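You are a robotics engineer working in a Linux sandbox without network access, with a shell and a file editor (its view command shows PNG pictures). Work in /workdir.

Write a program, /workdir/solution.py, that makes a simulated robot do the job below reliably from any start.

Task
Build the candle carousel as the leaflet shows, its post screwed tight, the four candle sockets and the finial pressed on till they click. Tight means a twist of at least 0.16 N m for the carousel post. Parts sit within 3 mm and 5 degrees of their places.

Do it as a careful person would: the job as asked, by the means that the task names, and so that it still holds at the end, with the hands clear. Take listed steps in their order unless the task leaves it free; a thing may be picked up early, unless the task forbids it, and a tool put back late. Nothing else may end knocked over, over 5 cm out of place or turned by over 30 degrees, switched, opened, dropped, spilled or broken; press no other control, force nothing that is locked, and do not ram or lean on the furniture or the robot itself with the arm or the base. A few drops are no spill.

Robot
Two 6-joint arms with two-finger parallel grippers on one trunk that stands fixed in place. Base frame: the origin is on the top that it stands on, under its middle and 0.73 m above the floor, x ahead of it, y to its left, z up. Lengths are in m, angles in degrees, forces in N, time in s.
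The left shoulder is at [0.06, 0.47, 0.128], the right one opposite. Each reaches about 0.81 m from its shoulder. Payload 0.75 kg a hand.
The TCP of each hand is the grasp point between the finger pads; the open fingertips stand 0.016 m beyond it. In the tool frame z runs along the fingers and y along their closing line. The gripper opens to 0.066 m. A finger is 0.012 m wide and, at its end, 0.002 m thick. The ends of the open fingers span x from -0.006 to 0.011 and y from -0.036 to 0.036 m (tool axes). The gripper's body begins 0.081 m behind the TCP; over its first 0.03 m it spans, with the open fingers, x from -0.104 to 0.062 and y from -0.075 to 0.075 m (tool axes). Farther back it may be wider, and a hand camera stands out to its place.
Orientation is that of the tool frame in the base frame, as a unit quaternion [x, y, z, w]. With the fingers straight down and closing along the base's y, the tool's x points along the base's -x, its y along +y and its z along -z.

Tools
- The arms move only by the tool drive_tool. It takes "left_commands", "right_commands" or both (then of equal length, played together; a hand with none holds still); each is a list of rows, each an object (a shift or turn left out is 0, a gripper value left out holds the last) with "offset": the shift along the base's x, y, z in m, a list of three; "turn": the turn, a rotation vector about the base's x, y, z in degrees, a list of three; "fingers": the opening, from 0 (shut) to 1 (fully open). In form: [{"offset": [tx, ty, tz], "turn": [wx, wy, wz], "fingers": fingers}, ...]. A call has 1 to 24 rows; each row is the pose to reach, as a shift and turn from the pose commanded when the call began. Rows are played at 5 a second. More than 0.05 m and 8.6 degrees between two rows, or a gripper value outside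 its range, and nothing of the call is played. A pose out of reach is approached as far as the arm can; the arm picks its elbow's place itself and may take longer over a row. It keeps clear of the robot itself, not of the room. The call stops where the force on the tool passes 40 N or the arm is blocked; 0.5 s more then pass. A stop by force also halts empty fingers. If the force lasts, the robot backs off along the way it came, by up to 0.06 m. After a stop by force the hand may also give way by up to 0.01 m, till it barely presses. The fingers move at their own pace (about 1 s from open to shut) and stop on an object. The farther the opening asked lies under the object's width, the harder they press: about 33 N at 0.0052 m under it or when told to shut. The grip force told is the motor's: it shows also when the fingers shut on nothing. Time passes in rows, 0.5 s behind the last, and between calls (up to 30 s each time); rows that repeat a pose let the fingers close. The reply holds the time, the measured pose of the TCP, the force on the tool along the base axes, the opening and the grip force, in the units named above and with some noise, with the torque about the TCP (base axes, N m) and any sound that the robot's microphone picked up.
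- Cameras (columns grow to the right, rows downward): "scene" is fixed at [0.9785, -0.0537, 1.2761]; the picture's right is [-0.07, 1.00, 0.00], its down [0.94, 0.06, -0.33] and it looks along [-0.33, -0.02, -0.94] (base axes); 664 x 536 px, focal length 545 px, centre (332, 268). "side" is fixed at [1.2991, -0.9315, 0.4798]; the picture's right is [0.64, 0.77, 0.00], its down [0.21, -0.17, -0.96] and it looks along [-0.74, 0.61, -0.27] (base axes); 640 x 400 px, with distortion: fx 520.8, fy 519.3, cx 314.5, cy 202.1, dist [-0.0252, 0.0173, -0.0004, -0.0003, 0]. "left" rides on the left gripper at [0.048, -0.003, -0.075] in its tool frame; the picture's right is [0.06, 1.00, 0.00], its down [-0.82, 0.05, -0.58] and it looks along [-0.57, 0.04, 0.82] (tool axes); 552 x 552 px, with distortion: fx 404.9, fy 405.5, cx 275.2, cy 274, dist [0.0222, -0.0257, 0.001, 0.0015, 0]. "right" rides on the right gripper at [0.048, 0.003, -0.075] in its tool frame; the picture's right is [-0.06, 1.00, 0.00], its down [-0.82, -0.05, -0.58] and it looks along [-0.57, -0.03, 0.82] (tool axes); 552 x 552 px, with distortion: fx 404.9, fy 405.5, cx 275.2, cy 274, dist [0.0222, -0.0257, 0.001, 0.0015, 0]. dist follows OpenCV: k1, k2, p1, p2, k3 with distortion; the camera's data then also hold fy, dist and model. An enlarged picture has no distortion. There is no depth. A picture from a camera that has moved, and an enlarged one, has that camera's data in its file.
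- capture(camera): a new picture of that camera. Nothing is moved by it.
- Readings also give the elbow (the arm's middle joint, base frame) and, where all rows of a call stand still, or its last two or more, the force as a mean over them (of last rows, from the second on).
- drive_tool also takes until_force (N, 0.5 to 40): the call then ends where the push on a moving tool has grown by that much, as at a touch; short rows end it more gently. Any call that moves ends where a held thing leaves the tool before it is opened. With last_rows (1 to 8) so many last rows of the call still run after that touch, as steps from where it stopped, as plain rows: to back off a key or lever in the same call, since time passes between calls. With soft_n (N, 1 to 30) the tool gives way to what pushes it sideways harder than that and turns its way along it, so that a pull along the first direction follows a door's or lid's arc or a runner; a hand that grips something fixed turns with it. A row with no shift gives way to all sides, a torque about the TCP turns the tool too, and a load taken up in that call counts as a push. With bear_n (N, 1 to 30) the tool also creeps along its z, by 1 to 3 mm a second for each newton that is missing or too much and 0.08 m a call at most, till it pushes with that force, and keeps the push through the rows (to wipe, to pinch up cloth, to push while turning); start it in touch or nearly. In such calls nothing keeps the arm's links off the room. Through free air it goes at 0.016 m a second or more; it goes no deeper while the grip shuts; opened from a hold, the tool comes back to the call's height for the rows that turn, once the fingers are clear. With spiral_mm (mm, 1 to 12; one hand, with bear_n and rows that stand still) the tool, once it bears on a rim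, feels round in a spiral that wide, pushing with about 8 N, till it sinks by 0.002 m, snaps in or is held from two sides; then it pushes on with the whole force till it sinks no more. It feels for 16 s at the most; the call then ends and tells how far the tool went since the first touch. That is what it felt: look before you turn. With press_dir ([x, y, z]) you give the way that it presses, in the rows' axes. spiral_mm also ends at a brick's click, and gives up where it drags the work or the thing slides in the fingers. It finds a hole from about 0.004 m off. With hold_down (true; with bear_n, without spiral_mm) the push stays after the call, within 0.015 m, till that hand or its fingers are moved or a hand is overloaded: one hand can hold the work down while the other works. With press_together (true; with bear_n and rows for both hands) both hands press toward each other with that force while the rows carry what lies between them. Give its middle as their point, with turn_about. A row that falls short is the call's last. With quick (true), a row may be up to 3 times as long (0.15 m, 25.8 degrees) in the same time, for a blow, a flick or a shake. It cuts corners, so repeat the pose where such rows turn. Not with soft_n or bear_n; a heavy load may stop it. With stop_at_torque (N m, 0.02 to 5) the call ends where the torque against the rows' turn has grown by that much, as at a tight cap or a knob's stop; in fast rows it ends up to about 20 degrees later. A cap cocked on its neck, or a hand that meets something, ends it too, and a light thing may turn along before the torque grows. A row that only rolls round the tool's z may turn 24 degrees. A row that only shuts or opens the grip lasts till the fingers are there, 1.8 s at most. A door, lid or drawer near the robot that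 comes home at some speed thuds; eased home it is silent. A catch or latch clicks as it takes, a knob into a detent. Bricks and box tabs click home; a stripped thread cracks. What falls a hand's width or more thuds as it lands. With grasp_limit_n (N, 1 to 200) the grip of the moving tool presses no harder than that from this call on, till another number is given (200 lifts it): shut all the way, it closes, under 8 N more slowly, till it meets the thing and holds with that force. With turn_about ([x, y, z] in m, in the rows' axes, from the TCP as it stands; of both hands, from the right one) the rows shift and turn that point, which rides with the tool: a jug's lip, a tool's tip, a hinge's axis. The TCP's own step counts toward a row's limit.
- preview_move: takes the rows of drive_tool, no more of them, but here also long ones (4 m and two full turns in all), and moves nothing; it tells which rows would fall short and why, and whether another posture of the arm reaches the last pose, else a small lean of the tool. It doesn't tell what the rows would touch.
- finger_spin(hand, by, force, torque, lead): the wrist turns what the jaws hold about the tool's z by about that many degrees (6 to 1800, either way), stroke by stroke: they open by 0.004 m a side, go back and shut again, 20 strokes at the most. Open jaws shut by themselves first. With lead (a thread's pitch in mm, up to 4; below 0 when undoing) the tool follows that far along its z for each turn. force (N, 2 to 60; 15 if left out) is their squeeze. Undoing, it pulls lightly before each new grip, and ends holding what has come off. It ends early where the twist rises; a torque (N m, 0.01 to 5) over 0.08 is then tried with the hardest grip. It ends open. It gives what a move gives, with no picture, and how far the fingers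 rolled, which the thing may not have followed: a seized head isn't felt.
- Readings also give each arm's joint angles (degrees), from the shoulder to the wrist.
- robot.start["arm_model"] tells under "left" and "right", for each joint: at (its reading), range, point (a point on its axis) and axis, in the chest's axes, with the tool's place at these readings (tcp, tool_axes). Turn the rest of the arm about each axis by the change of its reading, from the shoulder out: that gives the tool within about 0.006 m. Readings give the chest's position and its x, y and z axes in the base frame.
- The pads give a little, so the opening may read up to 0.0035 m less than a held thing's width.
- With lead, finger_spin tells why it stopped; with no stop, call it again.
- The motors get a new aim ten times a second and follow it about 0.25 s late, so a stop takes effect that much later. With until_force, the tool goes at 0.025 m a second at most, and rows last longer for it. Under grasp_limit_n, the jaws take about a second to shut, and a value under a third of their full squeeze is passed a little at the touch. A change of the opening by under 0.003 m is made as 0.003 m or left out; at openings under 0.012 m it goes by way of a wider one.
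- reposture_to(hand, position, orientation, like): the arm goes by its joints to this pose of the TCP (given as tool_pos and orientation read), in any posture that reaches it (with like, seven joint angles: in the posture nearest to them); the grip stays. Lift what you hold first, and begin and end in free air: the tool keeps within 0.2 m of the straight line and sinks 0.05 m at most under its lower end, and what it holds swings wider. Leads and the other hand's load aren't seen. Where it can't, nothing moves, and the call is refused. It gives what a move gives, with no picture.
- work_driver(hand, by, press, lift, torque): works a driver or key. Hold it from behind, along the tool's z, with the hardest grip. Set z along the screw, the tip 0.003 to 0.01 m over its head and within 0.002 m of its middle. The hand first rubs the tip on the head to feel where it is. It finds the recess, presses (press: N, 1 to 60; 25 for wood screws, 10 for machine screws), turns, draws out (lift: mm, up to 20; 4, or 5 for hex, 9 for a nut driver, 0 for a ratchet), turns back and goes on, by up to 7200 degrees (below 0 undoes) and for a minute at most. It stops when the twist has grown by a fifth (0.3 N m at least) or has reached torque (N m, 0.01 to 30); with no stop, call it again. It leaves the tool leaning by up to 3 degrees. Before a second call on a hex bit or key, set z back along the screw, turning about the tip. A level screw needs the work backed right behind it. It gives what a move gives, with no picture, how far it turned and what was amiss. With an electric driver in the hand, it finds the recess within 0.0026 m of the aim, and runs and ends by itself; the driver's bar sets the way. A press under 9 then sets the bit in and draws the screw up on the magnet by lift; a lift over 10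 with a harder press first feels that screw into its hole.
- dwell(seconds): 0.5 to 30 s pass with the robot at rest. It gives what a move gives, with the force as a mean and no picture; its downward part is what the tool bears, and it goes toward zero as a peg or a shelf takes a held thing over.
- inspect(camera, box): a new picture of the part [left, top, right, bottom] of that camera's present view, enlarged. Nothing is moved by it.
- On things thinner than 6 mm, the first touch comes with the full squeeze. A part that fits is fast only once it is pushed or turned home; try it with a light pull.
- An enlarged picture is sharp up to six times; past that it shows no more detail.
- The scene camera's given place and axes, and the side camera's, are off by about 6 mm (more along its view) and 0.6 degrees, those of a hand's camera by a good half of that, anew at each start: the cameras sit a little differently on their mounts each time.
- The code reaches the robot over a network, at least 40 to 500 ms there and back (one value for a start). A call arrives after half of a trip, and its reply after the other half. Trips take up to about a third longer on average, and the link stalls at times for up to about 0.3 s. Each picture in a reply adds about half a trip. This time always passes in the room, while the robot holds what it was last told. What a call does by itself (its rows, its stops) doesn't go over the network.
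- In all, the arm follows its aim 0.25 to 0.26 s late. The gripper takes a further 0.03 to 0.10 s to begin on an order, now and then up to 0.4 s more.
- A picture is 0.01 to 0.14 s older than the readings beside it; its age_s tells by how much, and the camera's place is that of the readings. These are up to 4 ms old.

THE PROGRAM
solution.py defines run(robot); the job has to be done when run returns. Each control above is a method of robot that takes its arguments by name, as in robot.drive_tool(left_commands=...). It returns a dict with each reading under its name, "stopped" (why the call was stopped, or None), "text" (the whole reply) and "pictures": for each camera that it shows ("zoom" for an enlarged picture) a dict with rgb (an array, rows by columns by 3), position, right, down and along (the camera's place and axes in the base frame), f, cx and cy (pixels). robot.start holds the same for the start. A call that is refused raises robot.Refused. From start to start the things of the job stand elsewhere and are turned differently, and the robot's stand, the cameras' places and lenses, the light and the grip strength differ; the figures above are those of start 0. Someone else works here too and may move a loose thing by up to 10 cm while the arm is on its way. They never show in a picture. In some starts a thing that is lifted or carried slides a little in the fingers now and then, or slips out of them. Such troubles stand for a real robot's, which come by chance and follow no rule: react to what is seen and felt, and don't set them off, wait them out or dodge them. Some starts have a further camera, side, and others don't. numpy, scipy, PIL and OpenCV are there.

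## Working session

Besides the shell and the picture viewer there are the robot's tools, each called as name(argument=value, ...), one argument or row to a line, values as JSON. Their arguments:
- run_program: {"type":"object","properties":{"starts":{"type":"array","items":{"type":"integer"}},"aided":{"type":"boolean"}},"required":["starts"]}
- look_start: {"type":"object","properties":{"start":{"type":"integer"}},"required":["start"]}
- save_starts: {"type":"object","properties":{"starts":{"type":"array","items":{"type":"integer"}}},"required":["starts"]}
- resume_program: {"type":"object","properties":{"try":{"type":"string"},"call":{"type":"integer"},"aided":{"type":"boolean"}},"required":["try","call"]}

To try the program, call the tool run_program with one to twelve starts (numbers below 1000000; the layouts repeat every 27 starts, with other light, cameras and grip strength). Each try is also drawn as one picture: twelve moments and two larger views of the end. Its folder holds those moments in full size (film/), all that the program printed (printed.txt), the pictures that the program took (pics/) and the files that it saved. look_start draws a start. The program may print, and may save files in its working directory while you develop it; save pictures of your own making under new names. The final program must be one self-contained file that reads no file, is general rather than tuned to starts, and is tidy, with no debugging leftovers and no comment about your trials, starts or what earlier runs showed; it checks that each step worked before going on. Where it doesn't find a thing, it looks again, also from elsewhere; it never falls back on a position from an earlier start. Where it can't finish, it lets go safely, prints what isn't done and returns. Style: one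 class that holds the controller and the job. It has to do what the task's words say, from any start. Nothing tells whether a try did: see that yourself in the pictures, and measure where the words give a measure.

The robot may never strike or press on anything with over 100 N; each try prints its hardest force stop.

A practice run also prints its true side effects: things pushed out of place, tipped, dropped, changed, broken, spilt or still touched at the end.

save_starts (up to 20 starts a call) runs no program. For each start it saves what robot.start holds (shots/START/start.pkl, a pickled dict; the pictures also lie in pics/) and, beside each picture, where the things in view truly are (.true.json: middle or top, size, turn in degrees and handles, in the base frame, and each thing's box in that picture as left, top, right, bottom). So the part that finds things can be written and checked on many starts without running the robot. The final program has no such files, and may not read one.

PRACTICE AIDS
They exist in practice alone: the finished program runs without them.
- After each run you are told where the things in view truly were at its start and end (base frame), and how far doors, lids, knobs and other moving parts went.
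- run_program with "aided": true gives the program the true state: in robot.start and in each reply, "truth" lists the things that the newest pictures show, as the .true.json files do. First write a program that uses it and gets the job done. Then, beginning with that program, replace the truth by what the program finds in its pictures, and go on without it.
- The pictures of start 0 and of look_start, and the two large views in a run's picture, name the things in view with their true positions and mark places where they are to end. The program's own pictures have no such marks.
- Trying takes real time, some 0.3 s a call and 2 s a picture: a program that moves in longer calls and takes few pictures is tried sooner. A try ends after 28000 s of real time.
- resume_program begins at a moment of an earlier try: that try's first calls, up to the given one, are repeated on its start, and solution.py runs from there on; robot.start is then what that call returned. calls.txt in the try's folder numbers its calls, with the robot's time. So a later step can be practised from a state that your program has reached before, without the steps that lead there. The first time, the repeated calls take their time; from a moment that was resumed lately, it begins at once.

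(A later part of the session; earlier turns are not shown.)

```bash
cd /workdir/dev; cat p3.py p4.py
```

```text
# ---------------------------------------------------------------------------- pictures

def camera_pose(picture):
    u, _, v = np.linalg.svd(np.array([picture["right"], picture["down"], picture["along"]]).T)
    return frame(u @ v, picture["position"])


def make_view(picture, pose):
    """A picture without distortion, with its lens and the pose of its camera."""
    lens = np.array([[picture["f"], 0, picture["cx"] - 0.5],
                     [0, picture.get("fy", picture["f"]), picture["cy"] - 0.5], [0, 0, 1]])
    rgb = np.ascontiguousarray(picture["rgb"])
    if "dist" in picture:
        rgb = cv2.undistort(rgb, lens, np.array(picture["dist"], float))
    return Record(image=cv2.GaussianBlur(rgb.astype(np.float32), (0, 0), 0.8), lens=lens, pose=pose,
                  hands=[], doubt=FIXED, edge_maps=None)


def project(view, points):
    local = apply(inverse(view.pose), points)
    return local[..., :2] / local[..., 2:] * np.diag(view.lens)[:2] + view.lens[:2, 2]


def back_project(view, pixels, height):
    """The points at a height that show at some pixels."""
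    flat = (np.asarray(pixels, float) - view.lens[:2, 2]) / np.diag(view.lens)[:2]
    rays = flat @ view.pose[:3, :2].T + view.pose[:3, 2]
    return view.pose[:3, 3] + rays * (height - view.pose[2, 3]) / rays[..., 2:]


def in_picture(view, points, border=4):
    pixels = project(view, points)
    inside = ((pixels > border) & (pixels < np.array(view.image.shape[1::-1]) - 1 - border)).all(-1)
    return inside & (apply(inverse(view.pose), points)[..., 2] > 0.02)


def pixels_per_metre(view, point):
    return view.lens[0, 0] / norm(point - view.pose[:3, 3])


def contour(view, body, others=()):
    """The edge points of a body that a view should show, with their normals in the picture."""
    eye = view.pose[:3, 3]
    scale = pixels_per_metre(view, body.pose[:3, 3])
    step = 4 / scale
    found = [edges(solid, apply(inverse(body.pose), eye), step) for solid in body.shape.solids]
    points, tangents, normals, rim = (np.concatenate(column) for column in zip(*found))
    points, tangents, normals = apply(body.pose, points), tangents @ body.pose[:3, :3].T, normals @ body.pose[:3, :3].T
    keep = np.flatnonzero(in_picture(view, points))
    keep = keep[visible(points[keep] + normals[keep] * 0.12 * MM, eye, [body, *others, *view.hands])]
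    points, pixels = points[keep], project(view, points[keep])
    along = project(view, points + tangents[keep] * 0.1 * MM) - pixels
    length = norm(along, axis=1) + 1e-12
    weights = np.clip(length / (0.1 * MM * scale), 0, 1) * np.where(rim[keep], 1, 0.6)
    return Record(points=points, pixels=pixels, across=along[:, ::-1] * [-1, 1] / length[:, None],
                  weights=weights, scale=scale)


def seek_edges(view, outline, reach):
    """For each contour point, how many pixels across it the nearest clear edge lies, and how clear it is."""
    stride = max(1.0, reach / 12)
    steps = np.arange(-int(reach / stride) - 3, int(reach / stride) + 4) * stride
    image = view.image if stride < 1.5 else cv2.GaussianBlur(view.image, (0, 0), stride * 0.6)
    lines = outline.pixels[:, None] + outline.across[:, None] * steps[:, None]
    profiles = 0
    for aside in np.array([-1.5, 0, 1.5]) * stride:
        places = (lines + (outline.across[:, ::-1] * [-aside, aside])[:, None]).astype(np.float32)
        profiles = profiles + cv2.remap(image, places, None, cv2.INTER_LINEAR, borderMode=cv2.BORDER_REPLICATE) / 3
    slopes = norm(profiles[:, 2:] - profiles[:, :-2], axis=2)
    middle = slopes[:, 1:-1]
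    peaks = (middle >= slopes[:, :-2]) & (middle > slopes[:, 2:])
    strength = peaks * np.clip((middle - 4) / 16, 0, 1) * np.sqrt(middle / slopes.max(1, keepdims=True).clip(1))
    best = (strength * np.exp(-0.5 * (steps[2:-2] / (0.6 * reach)) ** 2)).argmax(1)
    row = np.arange(len(best))
    before, at, after = (slopes[row, best + k] for k in range(3))
    fine = 0.5 * (before - after) / np.minimum(before - 2 * at + after, -1e-6)
    return steps[best + 2] + stride * np.clip(fine, -1, 1), strength[row, best]


def best_shift(view, outline, reach):
    """The shift of up to reach pixels that lays a contour on edges of its own directions, and its score."""
    directions = 8
    if view.edge_maps is None:
        image = cv2.GaussianBlur(view.image, (0, 0), 1.0)
        dx, dy = cv2.Sobel(image, -1, 1, 0) / 4, cv2.Sobel(image, -1, 0, 1) / 4
        xx, xy, yy = (dx * dx).sum(2), (dx * dy).sum(2), (dy * dy).sum(2)
        strength, angle = np.clip((np.sqrt(xx + yy) - 2.5) / 14, 0, 1), 0.5 * np.arctan2(2 * xy, xx - yy)
        view.edge_maps = [cv2.GaussianBlur(strength * np.cos(angle - k * np.pi / directions) ** 8, (0, 0), 1.5)
                          for k in range(directions)]
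    reach = int(reach) + 1
    size = 2 * reach + 1
    maps = [np.pad(edge_map, reach) for edge_map in view.edge_maps]
    bins = np.round(bearing(outline.across.T) / np.pi * directions).astype(int) % directions
    scores = np.zeros((size, size), np.float32)
    for (x, y), k, weight in zip(np.round(outline.pixels).astype(int), bins, outline.weights.astype(np.float32)):
        scores += weight * maps[k][y:y + size, x:x + size]
    _, score, _, place = cv2.minMaxLoc(scores)
    return np.array(place, float) - reach, score / outline.weights.sum()


def doubt(level, height, tilt, turn):
    """How far a pose may be off: millimetres sideways and in height, degrees in tilt and turn."""
    return np.array([level * MM, level * MM, height * MM, tilt * DEG, tilt * DEG, turn * DEG])


FIXED = doubt(1e-3, 1e-3, 1e-4, 1e-4)


def fit(views, bodies, others=(), search=0.0, reaches=(2.0, 1.2, 0.7, 0.4, 0.25, 0.25)):
    """Moves bodies and cameras, as far as their doubts allow, till the contours lie on the pictures' edges.

    With search, each contour is first shifted as a whole by up to that many metres.  Each body is
    told its match, the share of its contours that found an edge, and the covariance of its pose.
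    """
    things = [*bodies, *views]
    starts = [thing.pose for thing in things]
    stiffness = np.concatenate([thing.doubt for thing in things]) ** -2.0
    for reach in ([None] if search else []) + list(reaches):
        rows = []
        for (i, body), (j, view) in itertools.product(enumerate(bodies), enumerate(views, len(bodies))):
            outline = contour(view, body, [other for other in (*bodies, *others) if other is not body])
            if outline.weights.sum() < 8:
                continue
            pixels = max(2.0, (reach or 1.0) * MM * outline.scale)
            if reach:
                offsets, clear = seek_edges(view, outline, pixels)
            else:
                shift, score = best_shift(view, outline, search * outline.scale)
                offsets, clear = outline.across @ shift, score ** 2
            local = apply(inverse(view.pose), outline.points)
            pull = outline.across * np.diag(view.lens)[:2] / local[:, 2:]
            pull = np.c_[pull, -(pull * local[:, :2]).sum(1) / local[:, 2]] @ view.pose[:3, :3].T
            slopes = np.zeros((len(pull), len(stiffness)))
            slopes[:, 6 * i:6 * i + 6] = np.c_[pull, np.cross(outline.points - body.pose[:3, 3], pull)]
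            slopes[:, 6 * j:6 * j + 6] = -np.c_[pull, np.cross(outline.points - view.pose[:3, 3], pull)]
            spread = np.full(len(pull), max(0.5, pixels / 4))
            rows.append((slopes, offsets, outline.weights, clear + 0 * spread, spread, np.full(len(pull), i)))
        for body in bodies:
            body.match, body.covariance = 0.0, np.diag(body.doubt ** 2)
        if not rows:
            return
        slopes, offsets, weights, clear, spread, owners = (np.concatenate(column) for column in zip(*rows))
        strain = np.concatenate([difference(thing.pose, start) for thing, start in zip(things, starts)])
        change = np.zeros(len(stiffness))
        for step in range(6):
            misfit = (offsets - slopes @ change) / spread if reach or step else 0
            trust = weights * clear / (1 + misfit ** 2) / (2 * spread) ** 2
            covariance = np.linalg.inv(slopes.T @ (slopes * trust[:, None]) + np.diag(stiffness))
            change = covariance @ (slopes.T @ (trust * offsets) - stiffness * strain)
        for thing, part in zip(things, change.reshape(-1, 6)):
            thing.pose = nudged(thing.pose, part)
    found = (clear > 0.05) & (np.abs(offsets - slopes @ change) < 2 * spread)
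    for i, body in enumerate(bodies):
        body.match = weights[(owners == i) & found].sum() / (weights[owners == i].sum() + 1)
        body.covariance = covariance[6 * i:6 * i + 6, 6 * i:6 * i + 6]


# ---------------------------------------------------------------------------- finding things

CELL = 2 * MM
MAP_CORNER, MAP_SIZE = np.array([0.0, -0.8]), (500, 800)
BOARD = 10 * MM
RESTING = doubt(4, 0.3, 0.3, 15)


def make_body(shape, pose):
    return Record(shape=shape, pose=pose, doubt=RESTING, match=0.0)


def standing(body):
    return body.pose[2, 2] > np.cos(20 * DEG)


def resting_pose(shape, place, turn, lying=False):
    """The pose of a part that stands or lies with its middle over a place on a flat top."""
    rotation = about_z(turn) @ about_y(shape.tilt if lying else 0)
    middle = rotation[:, 2] * shape.cloud[:, 2].max() / 2
    return frame(rotation, place - np.r_[middle[:2], (shape.cloud @ rotation[2]).min()])


def middle_of(body):
    return apply(body.pose, UP * body.shape.cloud[:, 2].max() / 2)


def cells(points):
    index = ((np.asarray(points)[..., :2] - MAP_CORNER) / CELL).astype(int)
    return index[..., 0].clip(0, MAP_SIZE[0] - 1), index[..., 1].clip(0, MAP_SIZE[1] - 1)


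def cell_places(rows, columns, height):
    return np.stack([MAP_CORNER[0] + (rows + 0.5) * CELL, MAP_CORNER[1] + (columns + 0.5) * CELL,
                     np.full(np.shape(rows), height)], -1)


def colours(view):
    """Masks of the colours that matter, after balancing the picture on the green of the table."""
    red, green, blue = cv2.split(view.image)
    table = (green > 1.06 * red) & (green > 1.06 * blue) & (green > 1.15 * np.minimum(red, blue))
    gain = np.array([110, 140, 108]) / np.median(view.image[table], 0) if table.mean() > 0.02 else 1
    hue, depth, light = cv2.split(cv2.cvtColor((view.image * gain / 255).astype(np.float32), cv2.COLOR_RGB2HSV))
    pale = (light > 0.64) & ~table
    return {"table": table,
            "board": (hue > 20) & (hue < 36) & (depth > 0.33) & (depth < 0.64) & (light > 0.25) & (light < 0.6),
            "wood": pale & (hue > 28) & (hue < 95) & (depth > 0.14) & (depth < 0.56),
            "white": pale & (depth < 0.14),
            "brass": (hue > 29) & (hue < 62) & (depth > 0.66) & (light > 0.15),
            "red": ((hue < 20) | (hue > 340)) & (depth > 0.5) & (light > 0.25),
            "blue": (hue > 190) & (hue < 245) & (depth > 0.33) & (light > 0.15)}


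def patches(mask, least):
    """The connected patches of a mask with at least so many pixels, as (x, y) lists, largest first."""
    _, labels, stats, _ = cv2.connectedComponentsWithStats(mask.astype(np.uint8))
    areas = stats[1:, cv2.CC_STAT_AREA]
    return [np.argwhere(labels == k + 1)[:, ::-1].astype(np.int32) for k in np.argsort(-areas) if areas[k] >= least]


def stencil(view, pose, solids):
    """The silhouette of some solids as a small mask, and the pixel of its top left corner."""
    pieces = [project(view, apply(pose, piece)).clip(-2000, 3000) for solid in solids for piece in solid.pieces]
    corner = np.floor(np.vstack(pieces).min(0)).astype(int) - 4
    mask = np.zeros(np.ceil(np.vstack(pieces).max(0) - corner).astype(int)[::-1] + 5, np.uint8)
    for piece in pieces:
        cv2.fillConvexPoly(mask, cv2.convexHull(np.round((piece - corner) * 16).astype(np.int32)), 1, shift=4)
    return mask, corner


def cover(view, bodies):
    """The pixels that show some bodies."""
    covered = np.zeros(view.image.shape[:2], np.uint8)
    for body in bodies:
        if in_picture(view, apply(body.pose, body.shape.cloud[::7]), 0).any():
            mask, corner = stencil(view, body.pose, body.shape.solids)
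            covered |= cv2.warpAffine(mask, np.c_[np.eye(2), corner], covered.shape[::-1], flags=cv2.INTER_NEAREST)
    return cv2.dilate(covered, np.ones((5, 5))) > 0


def match_colour(view, evidence, shape, pose, reach):
    """Slides a part's silhouette over the evidence for its colour; gives gain, share and the shifted pose."""
    mask, corner = stencil(view, pose, shape.solids if shape is WHEEL else shape.solids[:1])
    template = 1.5 * mask - 0.5 * cv2.dilate(mask, np.ones((5, 5)))
    window = cv2.warpAffine(evidence, np.c_[np.eye(2), reach - corner], tuple(np.add(mask.shape[::-1], 2 * reach)),
                            flags=cv2.INTER_NEAREST)
    _, gain, _, place = cv2.minMaxLoc(cv2.matchTemplate(window, template.astype(np.float32), cv2.TM_CCORR))
    middle = middle_of(Record(shape=shape, pose=pose))
    moved = back_project(view, project(view, middle) + place - reach, middle[2])
    return gain, gain / template.clip(0).sum(), shifted(pose, moved - middle)


def find_turn(view, group, others, span, step=2.5 * DEG):
    """Turns a group of bodies about the first one's axis, within a span, to where it best fits the picture."""
    hub = group[0].pose
    local = [inverse(hub) @ body.pose for body in group]
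    best = (-1.0, [body.pose for body in group])
    for turn in sorted(np.arange(-span / 2, span / 2, step), key=abs):
        for body, pose in zip(group, local):
            body.pose = hub @ frame(about_z(turn)) @ pose
        outlines = [contour(view, body, others) for body in group]
        score = sum((best_shift(view, line, 0)[1] - 0.2) * line.weights.sum() for line in outlines if len(line.points))
        best = max(best, (score, [body.pose for body in group]), key=lambda entry: entry[0])
    for body, pose in zip(group, best[1]):
        body.pose = pose


def settle_on(view, body, ground):
    """Slides a body along its line of sight till it rests on the ground."""
    middle = middle_of(body)
    rise = ground.height[cells(middle)] - apply(body.pose, body.shape.cloud)[:, 2].min()
    body.pose = shifted(body.pose, back_project(view, project(view, middle), middle[2] + rise) - middle)


def explain(view, patch, evidence, shapes, ground, known):
    """The body that best explains a patch of colour, or None."""
    pixel = patch.mean(0)
    place = back_project(view, pixel, BOARD)
    if not ground.near_table[cells(place)]:
        return None
    area = len(patch) / pixels_per_metre(view, place) ** 2
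    guesses = []
    for shape in shapes:
        if area < 0.2 * shape.area:
            continue
        attitudes = [(turn, False) for turn in (np.arange(0, 45, 5) * DEG if shape is WHEEL else [0])]
        attitudes += [(turn, True) for turn in np.arange(0, 360, 8 if shape is POST else 20) * DEG if shape.tilt]
        for turn, lying in attitudes:
            body = make_body(shape, resting_pose(shape, place, turn, lying))
            middle = middle_of(body)
            body.pose = shifted(body.pose, back_project(view, pixel, middle[2]) - middle)
            body.gain, body.share, body.pose = match_colour(view, evidence, shape, body.pose,
                                                            int(np.ptp(patch, axis=0).max() / 2) + 2)
            if body.share > 0.35:
                guesses.append(body)
    guesses.sort(key=lambda guess: -guess.gain)
    guesses = [body for body in guesses[:5] if body.gain > 0.75 * guesses[0].gain]
    for body in guesses:
        settle_on(view, body, ground)
        fit([view], [body], known, reaches=(3, 2, 1.2))
        if body.shape in (BASE, TURNTABLE):
            find_turn(view, [body], known, body.shape.period)
            fit([view], [body], known, reaches=(2, 1.2))
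        body.gain, body.share, _ = match_colour(view, evidence, body.shape, body.pose, 1)
    return max((body for body in guesses if body.match > 0.4 and body.share > 0.4),
               key=lambda body: body.gain * body.match, default=None)


def evidence_for(masks, colour, covered):
    """Per pixel: 1 for the colour, less than 0 against it, 0 where something else is known to be."""
    against = np.where(masks["table"] | masks["board"], -1.0, -0.3)
    return (np.where(masks[colour], 1.0, against) * ~covered).astype(np.float32)


def spot(view, shapes, ground, known):
    """The bodies of some shapes that a view shows apart from the known ones."""
    masks, found = colours(view), []
    covered = cover(view, [*known, *view.hands])
    inner = np.array(view.image.shape[1::-1]) - 2
    for colour in ("wood", "white", "red", "blue", "brass"):
        wanted = [shape for shape in shapes if shape.colour == colour]
        if not wanted:
            continue
        least = 0.2 * min(shape.area for shape in wanted) * (view.lens[0, 0] / view.pose[2, 3]) ** 2
        closed = cv2.morphologyEx(masks[colour].astype(np.uint8), cv2.MORPH_CLOSE, np.ones((3, 3))) > 0
        queue = patches(closed & ~covered, least)
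        while queue:
            patch = queue.pop(0)
            patch = patch[~covered[patch[:, 1], patch[:, 0]]]
            if len(patch) < least or patch.min() < 2 or (patch.max(0) >= inner).any():
                continue
            body = explain(view, patch, evidence_for(masks, colour, covered), wanted, ground, [*known, *found])
            if body:
                found.append(body)
                covered |= cover(view, [body])
                queue.append(patch)
    return found


def map_ground(view):
    """The table and the boards on it as a height map, from a view of the whole."""
    masks = colours(view)
    rows, columns = np.indices(MAP_SIZE)

    def from_above(colour, height, grain):
        pixels = project(view, cell_places(rows, columns, height)).astype(np.float32)
        seen = cv2.remap(masks[colour].astype(np.float32), pixels, None, cv2.INTER_LINEAR) > 0.5
        return cv2.morphologyEx(seen.astype(np.uint8), cv2.MORPH_OPEN, np.ones((grain, grain)))

    green = patches(from_above("table", 0.0, 5), 0.02 / CELL ** 2)
    if not green:
        raise Setback("the table is not in sight")
    table, boards = np.zeros(MAP_SIZE, np.uint8), np.zeros(MAP_SIZE, np.uint8)
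    cv2.fillConvexPoly(table, cv2.convexHull(np.vstack(green)), 1)
    for patch in patches(from_above("board", BOARD, 3) & cv2.erode(table, np.ones((5, 5))), 0.015 / CELL ** 2):
        cv2.fillConvexPoly(boards, np.round(cv2.boxPoints(cv2.minAreaRect(patch))).astype(np.int32), 1)
    rim = np.nonzero(boards - cv2.erode(boards, np.ones((3, 3))))
    return Record(height=boards * BOARD, rim=cell_places(*rim, BOARD - 3 * MM)[::2],
                  near_table=cv2.dilate(table, np.ones((25, 25))) > 0,
                  flat=(cv2.erode(table - boards * table, np.ones((25, 25))) | cv2.erode(boards, np.ones((25, 25)))) > 0)


def obstacle(name, points, pose, step):
    solid = block(np.array(points) / MM)
    return make_body(Record(name=name, solids=[solid], cloud=surface(solid, step)), pose)


def find_leaflet(view, ground):
    """The leaflet on its stand as an obstacle, found by its lower edge; none if it is not there."""
    for patch in patches(colours(view)["white"], 500):
        corners = back_project(view, cv2.approxPolyDP(cv2.convexHull(patch), 3, True)[:, 0], 0.0)
        start, end = max(zip(corners, np.roll(corners, -1, 0)),
                         key=lambda edge: abs(edge[1][1] - edge[0][1]) * (edge[0][0] + edge[1][0]))
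        width = norm(end - start)
        if width > 0.2 and ground.near_table[cells((start + end) / 2)]:
            side = [(0.003, 0.0), (-0.135, 0.235), (-0.16, 0.235), (-0.16, 0.0)]
            points = [(x, y, z) for x, z in side for y in (-width / 2 - 0.01, width / 2 + 0.01)]
            turn = bearing((end - start) * np.sign(end[1] - start[1])) - np.pi / 2
            return [obstacle("leaflet", points, frame(about_z(turn), (start + end) / 2), 8 * MM)]
    return []


def find_rack(candles):
    """The rack as an obstacle, known by the row of candles that stands in it."""
    feet = [candle.pose[:3, 3] for candle in candles if standing(candle)]
    feet = [foot for foot in feet if any(0.03 < norm(foot - other) < 0.055 for other in feet)]
    if not feet:
        return []
    start, end = max(itertools.combinations(feet, 2), key=lambda pair: norm(pair[1] - pair[0]))
    points = box((-0.02, norm(end - start) + 0.02), (-0.015, 0.015), (0.0, 0.016))
    return [obstacle("rack", points, frame(about_z(bearing(end - start)), start), 4 * MM)]
```

```bash
cd /workdir/dev; cat core0.py e6.py dbg.py t_spot.py
```

```text
PLAY = np.array([0.12, 0.6, 0.35, 0.2, 0.25, 0.1]) * DEG

class Carousel:
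    def __init__(self, robot):
        self.robot = robot
        self.arms = {side: Record(side=side, offsets=np.zeros(6), mount_error=np.eye(4), held=None) for side in SHOULDERS}
        self.note(robot.start)
    def note(self, reply):
        self.reply = reply
        for side, arm in self.arms.items():
            joints = np.delete(reply[side + "_joint angles"], 2) * DEG * JOINT_SIGNS[side]
            tool = frame(Rotation.from_quat(reply[side + "_orientation"]).as_matrix(), reply[side + "_tool_pos"])
            scale = np.repeat([1 / (0.05 * MM), 1 / (0.04 * DEG)], 3)
            slopes = np.vstack([jacobian(side, joints) * scale[:, None], np.eye(6) / (0.3 * DEG)])
            misfit = np.r_[difference(tool, forward(side, joints)) * scale, np.zeros(6)]
            arm.joints = joints + np.linalg.lstsq(slopes, misfit, rcond=None)[0] + arm.offsets
            arm.tool = forward(side, arm.joints)
            arm.opening = reply[side + "_gripper_width"]
        return reply
    def play(self, arm, aims, **options):
        poses = [forward(arm.side, joints - arm.offsets) for joints in (arm.joints, *aims)]
        for first in range(0, len(aims), 24):
            changes = [difference(pose, poses[first]) for pose in poses[first + 1:first + 25]]
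            rows = [{"offset": change[:3].tolist(), "turn": (change[3:] / DEG).tolist()} for change in changes]
            reply = self.note(self.robot.drive_tool(**{arm.side + "_commands": rows}, **options))
            if reply["stopped"]:
                raise Setback(reply["stopped"])
    def follow(self, arm, waypoints, pace=0.03, play=PLAY, hold=1):
        route = np.array([arm.joints, *waypoints])
        fine = np.vstack([np.linspace(a, b, int(np.abs(b - a).max() / (2 * DEG)) + 1, endpoint=False) for a, b in zip(route, route[1:])] + [route[-1]])
        poses = [forward(arm.side, joints) for joints in fine]
        steps = [difference(b, a) for a, b in zip(poses, poses[1:])]
        marks = np.cumsum([0] + [max(norm(step[:3]) / pace, norm(step[3:]) / (5 * DEG), 1e-9) for step in steps])
        times = np.linspace(0, marks[-1], int(marks[-1]) + 2)
        path = np.array([np.interp(times, marks, column) for column in fine.T]).T
        aims = list(path[1:] + play * np.clip(np.diff(path, axis=0) / (0.05 * DEG), -1, 1))
        self.play(arm, aims + [aims[-1]] * hold + [path[-1]])
    def straight(self, arm, tool, start=None):
        start = arm.tool if start is None else start
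        change = difference(tool, start)
        count = int(max(norm(change[:3]) / 0.01, norm(change[3:]) / (4 * DEG))) + 1
        return [backward(arm.side, nudged(start, change * (k + 1) / count), 5 * DEG) for k in range(count)]
    def park(self):
        for arm in self.arms.values():
            self.follow(arm, self.straight(arm, shifted(arm.tool, UP * (0.32 - arm.tool[2, 3]))))
        for arm in self.arms.values():
            sign = np.sign(SHOULDERS[arm.side][1])
            self.follow(arm, [backward(arm.side, frame(pointing(sign * 35 * DEG, 10 * DEG), (0.28, sign * 0.62, 0.3)))])
def run(robot):
    import pickle
    c=Carousel(robot); c.park(); log=[]
    r=robot.capture(camera='scene'); v=make_view(r['pictures']['scene'],camera_pose(r['pictures']['scene'])); log.append(r)
    for y0,y1 in((-.54,-.1),(-.17,.2),(.14,.58)):
        u=project(v,np.array(box((.34,.75),(y0,y1),(0,.1)))); b=np.r_[u.min(0),u.max(0)].clip(0,[664,536]*2)
        log.append(robot.inspect(camera='scene',box=[int(x) for x in b]))
    pickle.dump(log,open('log.pkl','wb'))
    print([k for k in r if 'pos' in k],log[1]['pictures']['zoom']['rgb'].shape,log[1]['pictures']['zoom']['f'])
    if abs(robot.start['left_tool_pos'][0]-.3559)<1e-3 or abs(robot.start['left_tool_pos'][0]-.373)<1e-3:
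        rng=np.random.default_rng(0); rec=[]
        for side,p,az,lean in(('right',(.47,-.02,.22),55,50),('left',(.47,.2,.2),-15,20)):
            a=c.arms[side]; home=a.joints; M=frame(pointing(az*DEG,lean*DEG),p); c.follow(a,[backward(side,M)])
            for hold,k in((1,1),(1,0.5),(3,1),(1,0)):
                for i in range(8):
                    G=nudged(M,rng.normal(size=6)*np.repeat([.003,.5*DEG],3)); g=backward(side,G)
                    for n in range(3):
                        q=a.joints; c.follow(a,[g],play=PLAY*k,hold=hold); rec.append((side,hold,k,n,q,g,a.joints,difference(a.tool,G)))
            c.follow(a,[home])
        pickle.dump(rec,open('rec.pkl','wb'))
"""development drawing helpers (import after the library)"""
import cv2, numpy as np
def rgb(v): return np.clip(v.image,0,255).astype(np.uint8)
def draw(v,outs,z=1,col=(0,255,255),im=None):
    im=cv2.resize(rgb(v),None,fx=z,fy=z,interpolation=cv2.INTER_CUBIC) if im is None else im
    for c in outs:
        for u in c.pixels: cv2.circle(im,tuple(np.round(((u+.5)*z-.5)*16).astype(int)),8,col,-1,cv2.LINE_AA,4)
    return im
def label(im,t):
    cv2.rectangle(im,(0,0),(9*len(t),18),(0,0,0),-1); cv2.putText(im,t,(2,14),0,.5,(255,255,0),1,cv2.LINE_AA); return im
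def sheet(ims,cols,size=None,out='/tmp/m.png'):
    if size: ims=[cv2.resize(i,(size,size*i.shape[0]//i.shape[1]),interpolation=cv2.INTER_AREA) for i in ims]
    h=max(i.shape[0] for i in ims); w=max(i.shape[1] for i in ims); W=np.zeros((h*((len(ims)+cols-1)//cols),w*cols,3),np.uint8)
    for k,i in enumerate(ims): W[k//cols*h:k//cols*h+i.shape[0],k%cols*w:k%cols*w+i.shape[1]]=i
    cv2.imwrite(out,W[...,::-1])
def truth_bodies(L,truth):
    out=[]
    for t in truth:
        n=t['name']; S=[s for k,s in (('base',L.BASE),('socket',L.SOCKET),('post',L.POST),('turntable',L.TURNTABLE),('figure',L.FIGURE),('wheel',L.WHEEL),('finial',L.FINIAL),('carousel candle',L.CANDLE)) if k in n]
        if not S: continue
        S=S[0]; h=S.cloud[:,2].max(); tilt=t.get('tilt',0)*L.DEG
        R=L.about_z((t['yaw']-90)*L.DEG)@L.about_y(tilt) if tilt>.2 else L.about_z(t['yaw']*L.DEG)
        p=np.array(t['centre'])-R[:,2]*h/2
        out.append(L.Record(shape=S,pose=L.frame(R,p),doubt=L.FIXED))
    return out
import sys,pickle,time
import lib as L
from lib import *
from dbg import *
np.set_printoptions(linewidth=200,suppress=True,precision=3)
ALL=[BASE,SOCKET,POST,TURNTABLE,FIGURE,CANDLE,WHEEL,FINIAL]; ims=[]
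for s in (0,1,3,4,8,11,15,16):
    log=pickle.load(open(f'runs/010_start{s}/log.pkl','rb')); B=truth_bodies(L,log[0]['truth']); p=log[0]['pictures']['scene']; v=make_view(p,camera_pose(p)); v.doubt=doubt(6,10,.6,.6)
    big=[b for b in B if b.shape in(BASE,TURNTABLE,WHEEL)]; fit([v],big,B,search=.03,reaches=(8,6,4,3,2)); v.doubt=FIXED
    t=time.time(); g=map_ground(v); fx=find_leaflet(v,g); found=[]; t1=time.time()
    for r in log[1:]: w=make_view(r['pictures']['zoom'],v.pose); found+=spot(w,ALL,g,fx+found)
    fx+=find_rack([b for b in found if b.shape is CANDLE]); out=''
    for b in B:
        c=min((f for f in found if f.shape is b.shape),key=lambda f:norm(middle_of(f)-middle_of(b)),default=None)
        e=norm(middle_of(c)-middle_of(b))*1000 if c else 999; a=angle_between(c.pose[:3,2],b.pose[:3,2])/DEG if c else 999
        if e>3 or a>6 or c.match<.6 or c.share<.55: out+=' | %s %.0fmm %.0fdeg m%.2f s%.2f'%(b.shape.name,e,a,c.match if c else 0,c.share if c else 0)
    print(s,len(found),'%.1fs %.1fs'%(t1-t,time.time()-t1),fx[0].pose[:2,3],round(bearing(fx[0].pose[:3,0])/DEG),round(np.ptp(fx[0].shape.cloud[:,1])-.02,3),out)
    im=draw(v,[contour(v,b) for b in fx+found]+[Record(pixels=project(v,g.rim+UP*.003))]); ims.append(im)
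sheet(ims[:6],3,520)
```

View /workdir/start0/pics/000_scene.png

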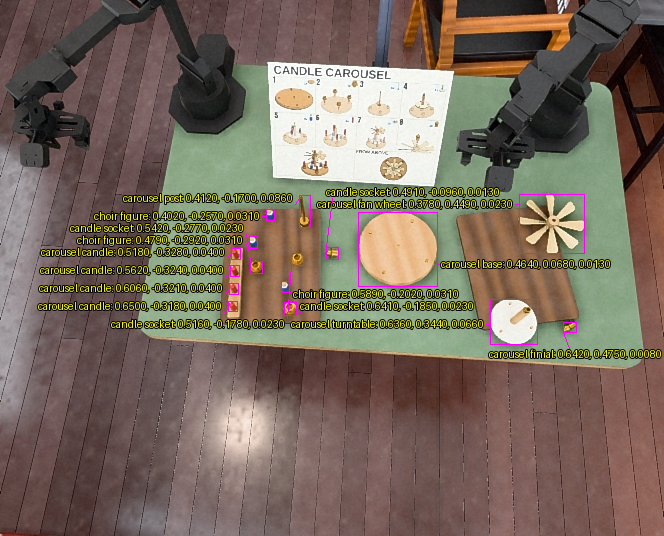

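```bash
cd /workdir/dev; cat a3.py | head -60; python - <<'E'
import pickle
log=pickle.load(open('runs/010_start0/log.pkl','rb'))
for t in log[0]['truth']: print(t)
E
```

```text
from xlib import *
import pickle
from scipy.optimize import least_squares
out=pickle.load(open('/tmp/cal.pkl','rb'))
def chain(h,q):
    B=Rz(q[0]); e=SH[h]+B@Ry(q[1])@np.array([0.06,0,0.3]); F=B@Ry(q[1]+q[2]); w=e+F[:,2]*L2
    G=F@Rz(q[3]); R=G@Ry(q[4])@Rz(q[5])
    return [SH[h],SH[h],e,w,w,w],[np.array([0,0,1.]),B[:,1],B[:,1],F[:,2],G[:,1],R[:,2]],T(R,w+R[:,2]*L3)
def grav(h,q):
    P,A,M=chain(h,q); ms=[(1,(P[1]+P[2])/2,0.8),(2,(P[2]+P[3])/2,0.75),(4,P[3]+M[:3,2]*0.09,0.75)]
    return np.array([sum(A[j]@np.cross(c-P[j],[0,0,-9.81*m]) for k,c,m in ms if k>=j) for j in range(6)])
for s in [0,2,5]:
  for h in SH:
    d=[o for o in out if o['s']==s and o['h']==h and o['q']>0.5]
    qs=[ik(h,pose(h,o['read'])) for o in d]; qs=[qof(h,o['read']) if q is None else q for q,o in zip(qs,d)]
    mounts=[inv(fk(h,q))@o['T0'] for q,o in zip(qs,d)]; gs=[grav(h,q) for q in qs]
    def res(x,mode):
        r=[]
        for q,o,m,g in zip(qs,d,mounts,gs):
            qq=q+x[:6]*D
            if mode>0: qq=qq+x[15:21]*D*g
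            if mode>1: qq=qq+x[21:27]*D*np.tanh(g/0.05)
            C=fk(h,qq)@m@T(rv(x[9:12]*D),x[6:9]/1000)
            B=o['B']@T(Rz(x[14]*D),[x[12]/1000,x[13]/1000,0])
            Mp=o['T0']@inv(C)@B; Mm=o['T0']@inv(o['Tc'])@o['B']
            r.append(np.r_[(Mp-Mm)[:3,3]*1000,lg(Mp[:3,:3]@Mm[:3,:3].T)/D*3])
        return np.r_[np.ravel(r),x[:6]/3,x[6:9]/2,x[9:12]/.3,x[12:15]/.3,x[15:]/3]
    for mode in (0,1,2):
        f=least_squares(res,np.zeros(27),args=(mode,)); r=f.fun[:-27].reshape(-1,6); x=f.x
        print(s,h[0],len(d),'rms',np.round(np.sqrt((r**2).mean(0))/[1,1,1,3,3,3],2),'off',np.round(x[:6],1),'mnt',np.round(x[6:12],1),'cmp',np.round(x[16:20],2) if mode else '','bl',np.round(x[24:26],2) if mode>1 else '')
{'name': 'carousel base', 'centre': [0.464, 0.068, 0.013], 'size': [0.196, 0.196, 0.026], 'yaw': -160.0, 'tilt': 0, 'foot_top_z': [0.0, 0.026]}
{'name': 'carousel candle', 'centre': [0.65, -0.318, 0.04], 'size': [0.014, 0.014, 0.059], 'yaw': 94.0, 'tilt': 0, 'foot_top_z': [0.01, 0.069]}
{'name': 'carousel candle', 'centre': [0.606, -0.321, 0.04], 'size': [0.014, 0.014, 0.059], 'yaw': 94.0, 'tilt': 0, 'foot_top_z': [0.01, 0.069]}
{'name': 'carousel candle', 'centre': [0.562, -0.324, 0.04], 'size': [0.014, 0.014, 0.059], 'yaw': 94.0, 'tilt': 0, 'foot_top_z': [0.01, 0.069]}
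{'name': 'carousel candle', 'centre': [0.518, -0.328, 0.04], 'size': [0.014, 0.014, 0.059], 'yaw': 94.0, 'tilt': 0, 'foot_top_z': [0.01, 0.069]}
{'name': 'carousel turntable', 'centre': [0.636, 0.344, 0.066], 'size': [0.108, 0.108, 0.111], 'yaw': 160.0, 'tilt': 0, 'foot_top_z': [0.01, 0.121]}
{'name': 'choir figure', 'centre': [0.479, -0.292, 0.031], 'size': [0.018, 0.018, 0.042], 'yaw': -136.0, 'tilt': 0, 'foot_top_z': [0.01, 0.052]}
{'name': 'choir figure', 'centre': [0.402, -0.257, 0.031], 'size': [0.018, 0.018, 0.042], 'yaw': -53.0, 'tilt': 0, 'foot_top_z': [0.01, 0.052]}
{'name': 'choir figure', 'centre': [0.589, -0.202, 0.031], 'size': [0.018, 0.018, 0.042], 'yaw': 136.0, 'tilt': 0, 'foot_top_z': [0.01, 0.052]}
{'name': 'carousel fan wheel', 'centre': [0.378, 0.449, 0.023], 'size': [0.16, 0.16, 0.026], 'yaw': 43.0, 'tilt': 0, 'foot_top_z': [0.01, 0.036]}
{'name': 'carousel post', 'centre': [0.412, -0.17, 0.086], 'size': [0.026, 0.026, 0.152], 'yaw': 94.0, 'tilt': 0, 'foot_top_z': [0.01, 0.162]}
{'name': 'candle socket', 'centre': [0.542, -0.277, 0.023], 'size': [0.03, 0.03, 0.026], 'yaw': 105.0, 'tilt': 0, 'foot_top_z': [0.01, 0.036]}
{'name': 'candle socket', 'centre': [0.641, -0.185, 0.023], 'size': [0.03, 0.03, 0.026], 'yaw': -88.0, 'tilt': 0, 'foot_top_z': [0.01, 0.036]}
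{'name': 'candle socket', 'centre': [0.491, -0.096, 0.013], 'size': [0.03, 0.03, 0.026], 'yaw': -1.0, 'tilt': 106, 'foot_top_z': [-0.008, 0.035]}
{'name': 'candle socket', 'centre': [0.516, -0.178, 0.023], 'size': [0.03, 0.03, 0.026], 'yaw': 62.0, 'tilt': 0, 'foot_top_z': [0.01, 0.036]}
{'name': 'carousel finial', 'centre': [0.642, 0.475, 0.008], 'size': [0.017, 0.017, 0.032], 'yaw': 36.0, 'tilt': 87, 'foot_top_z': [-0.004, 0.021]}
```

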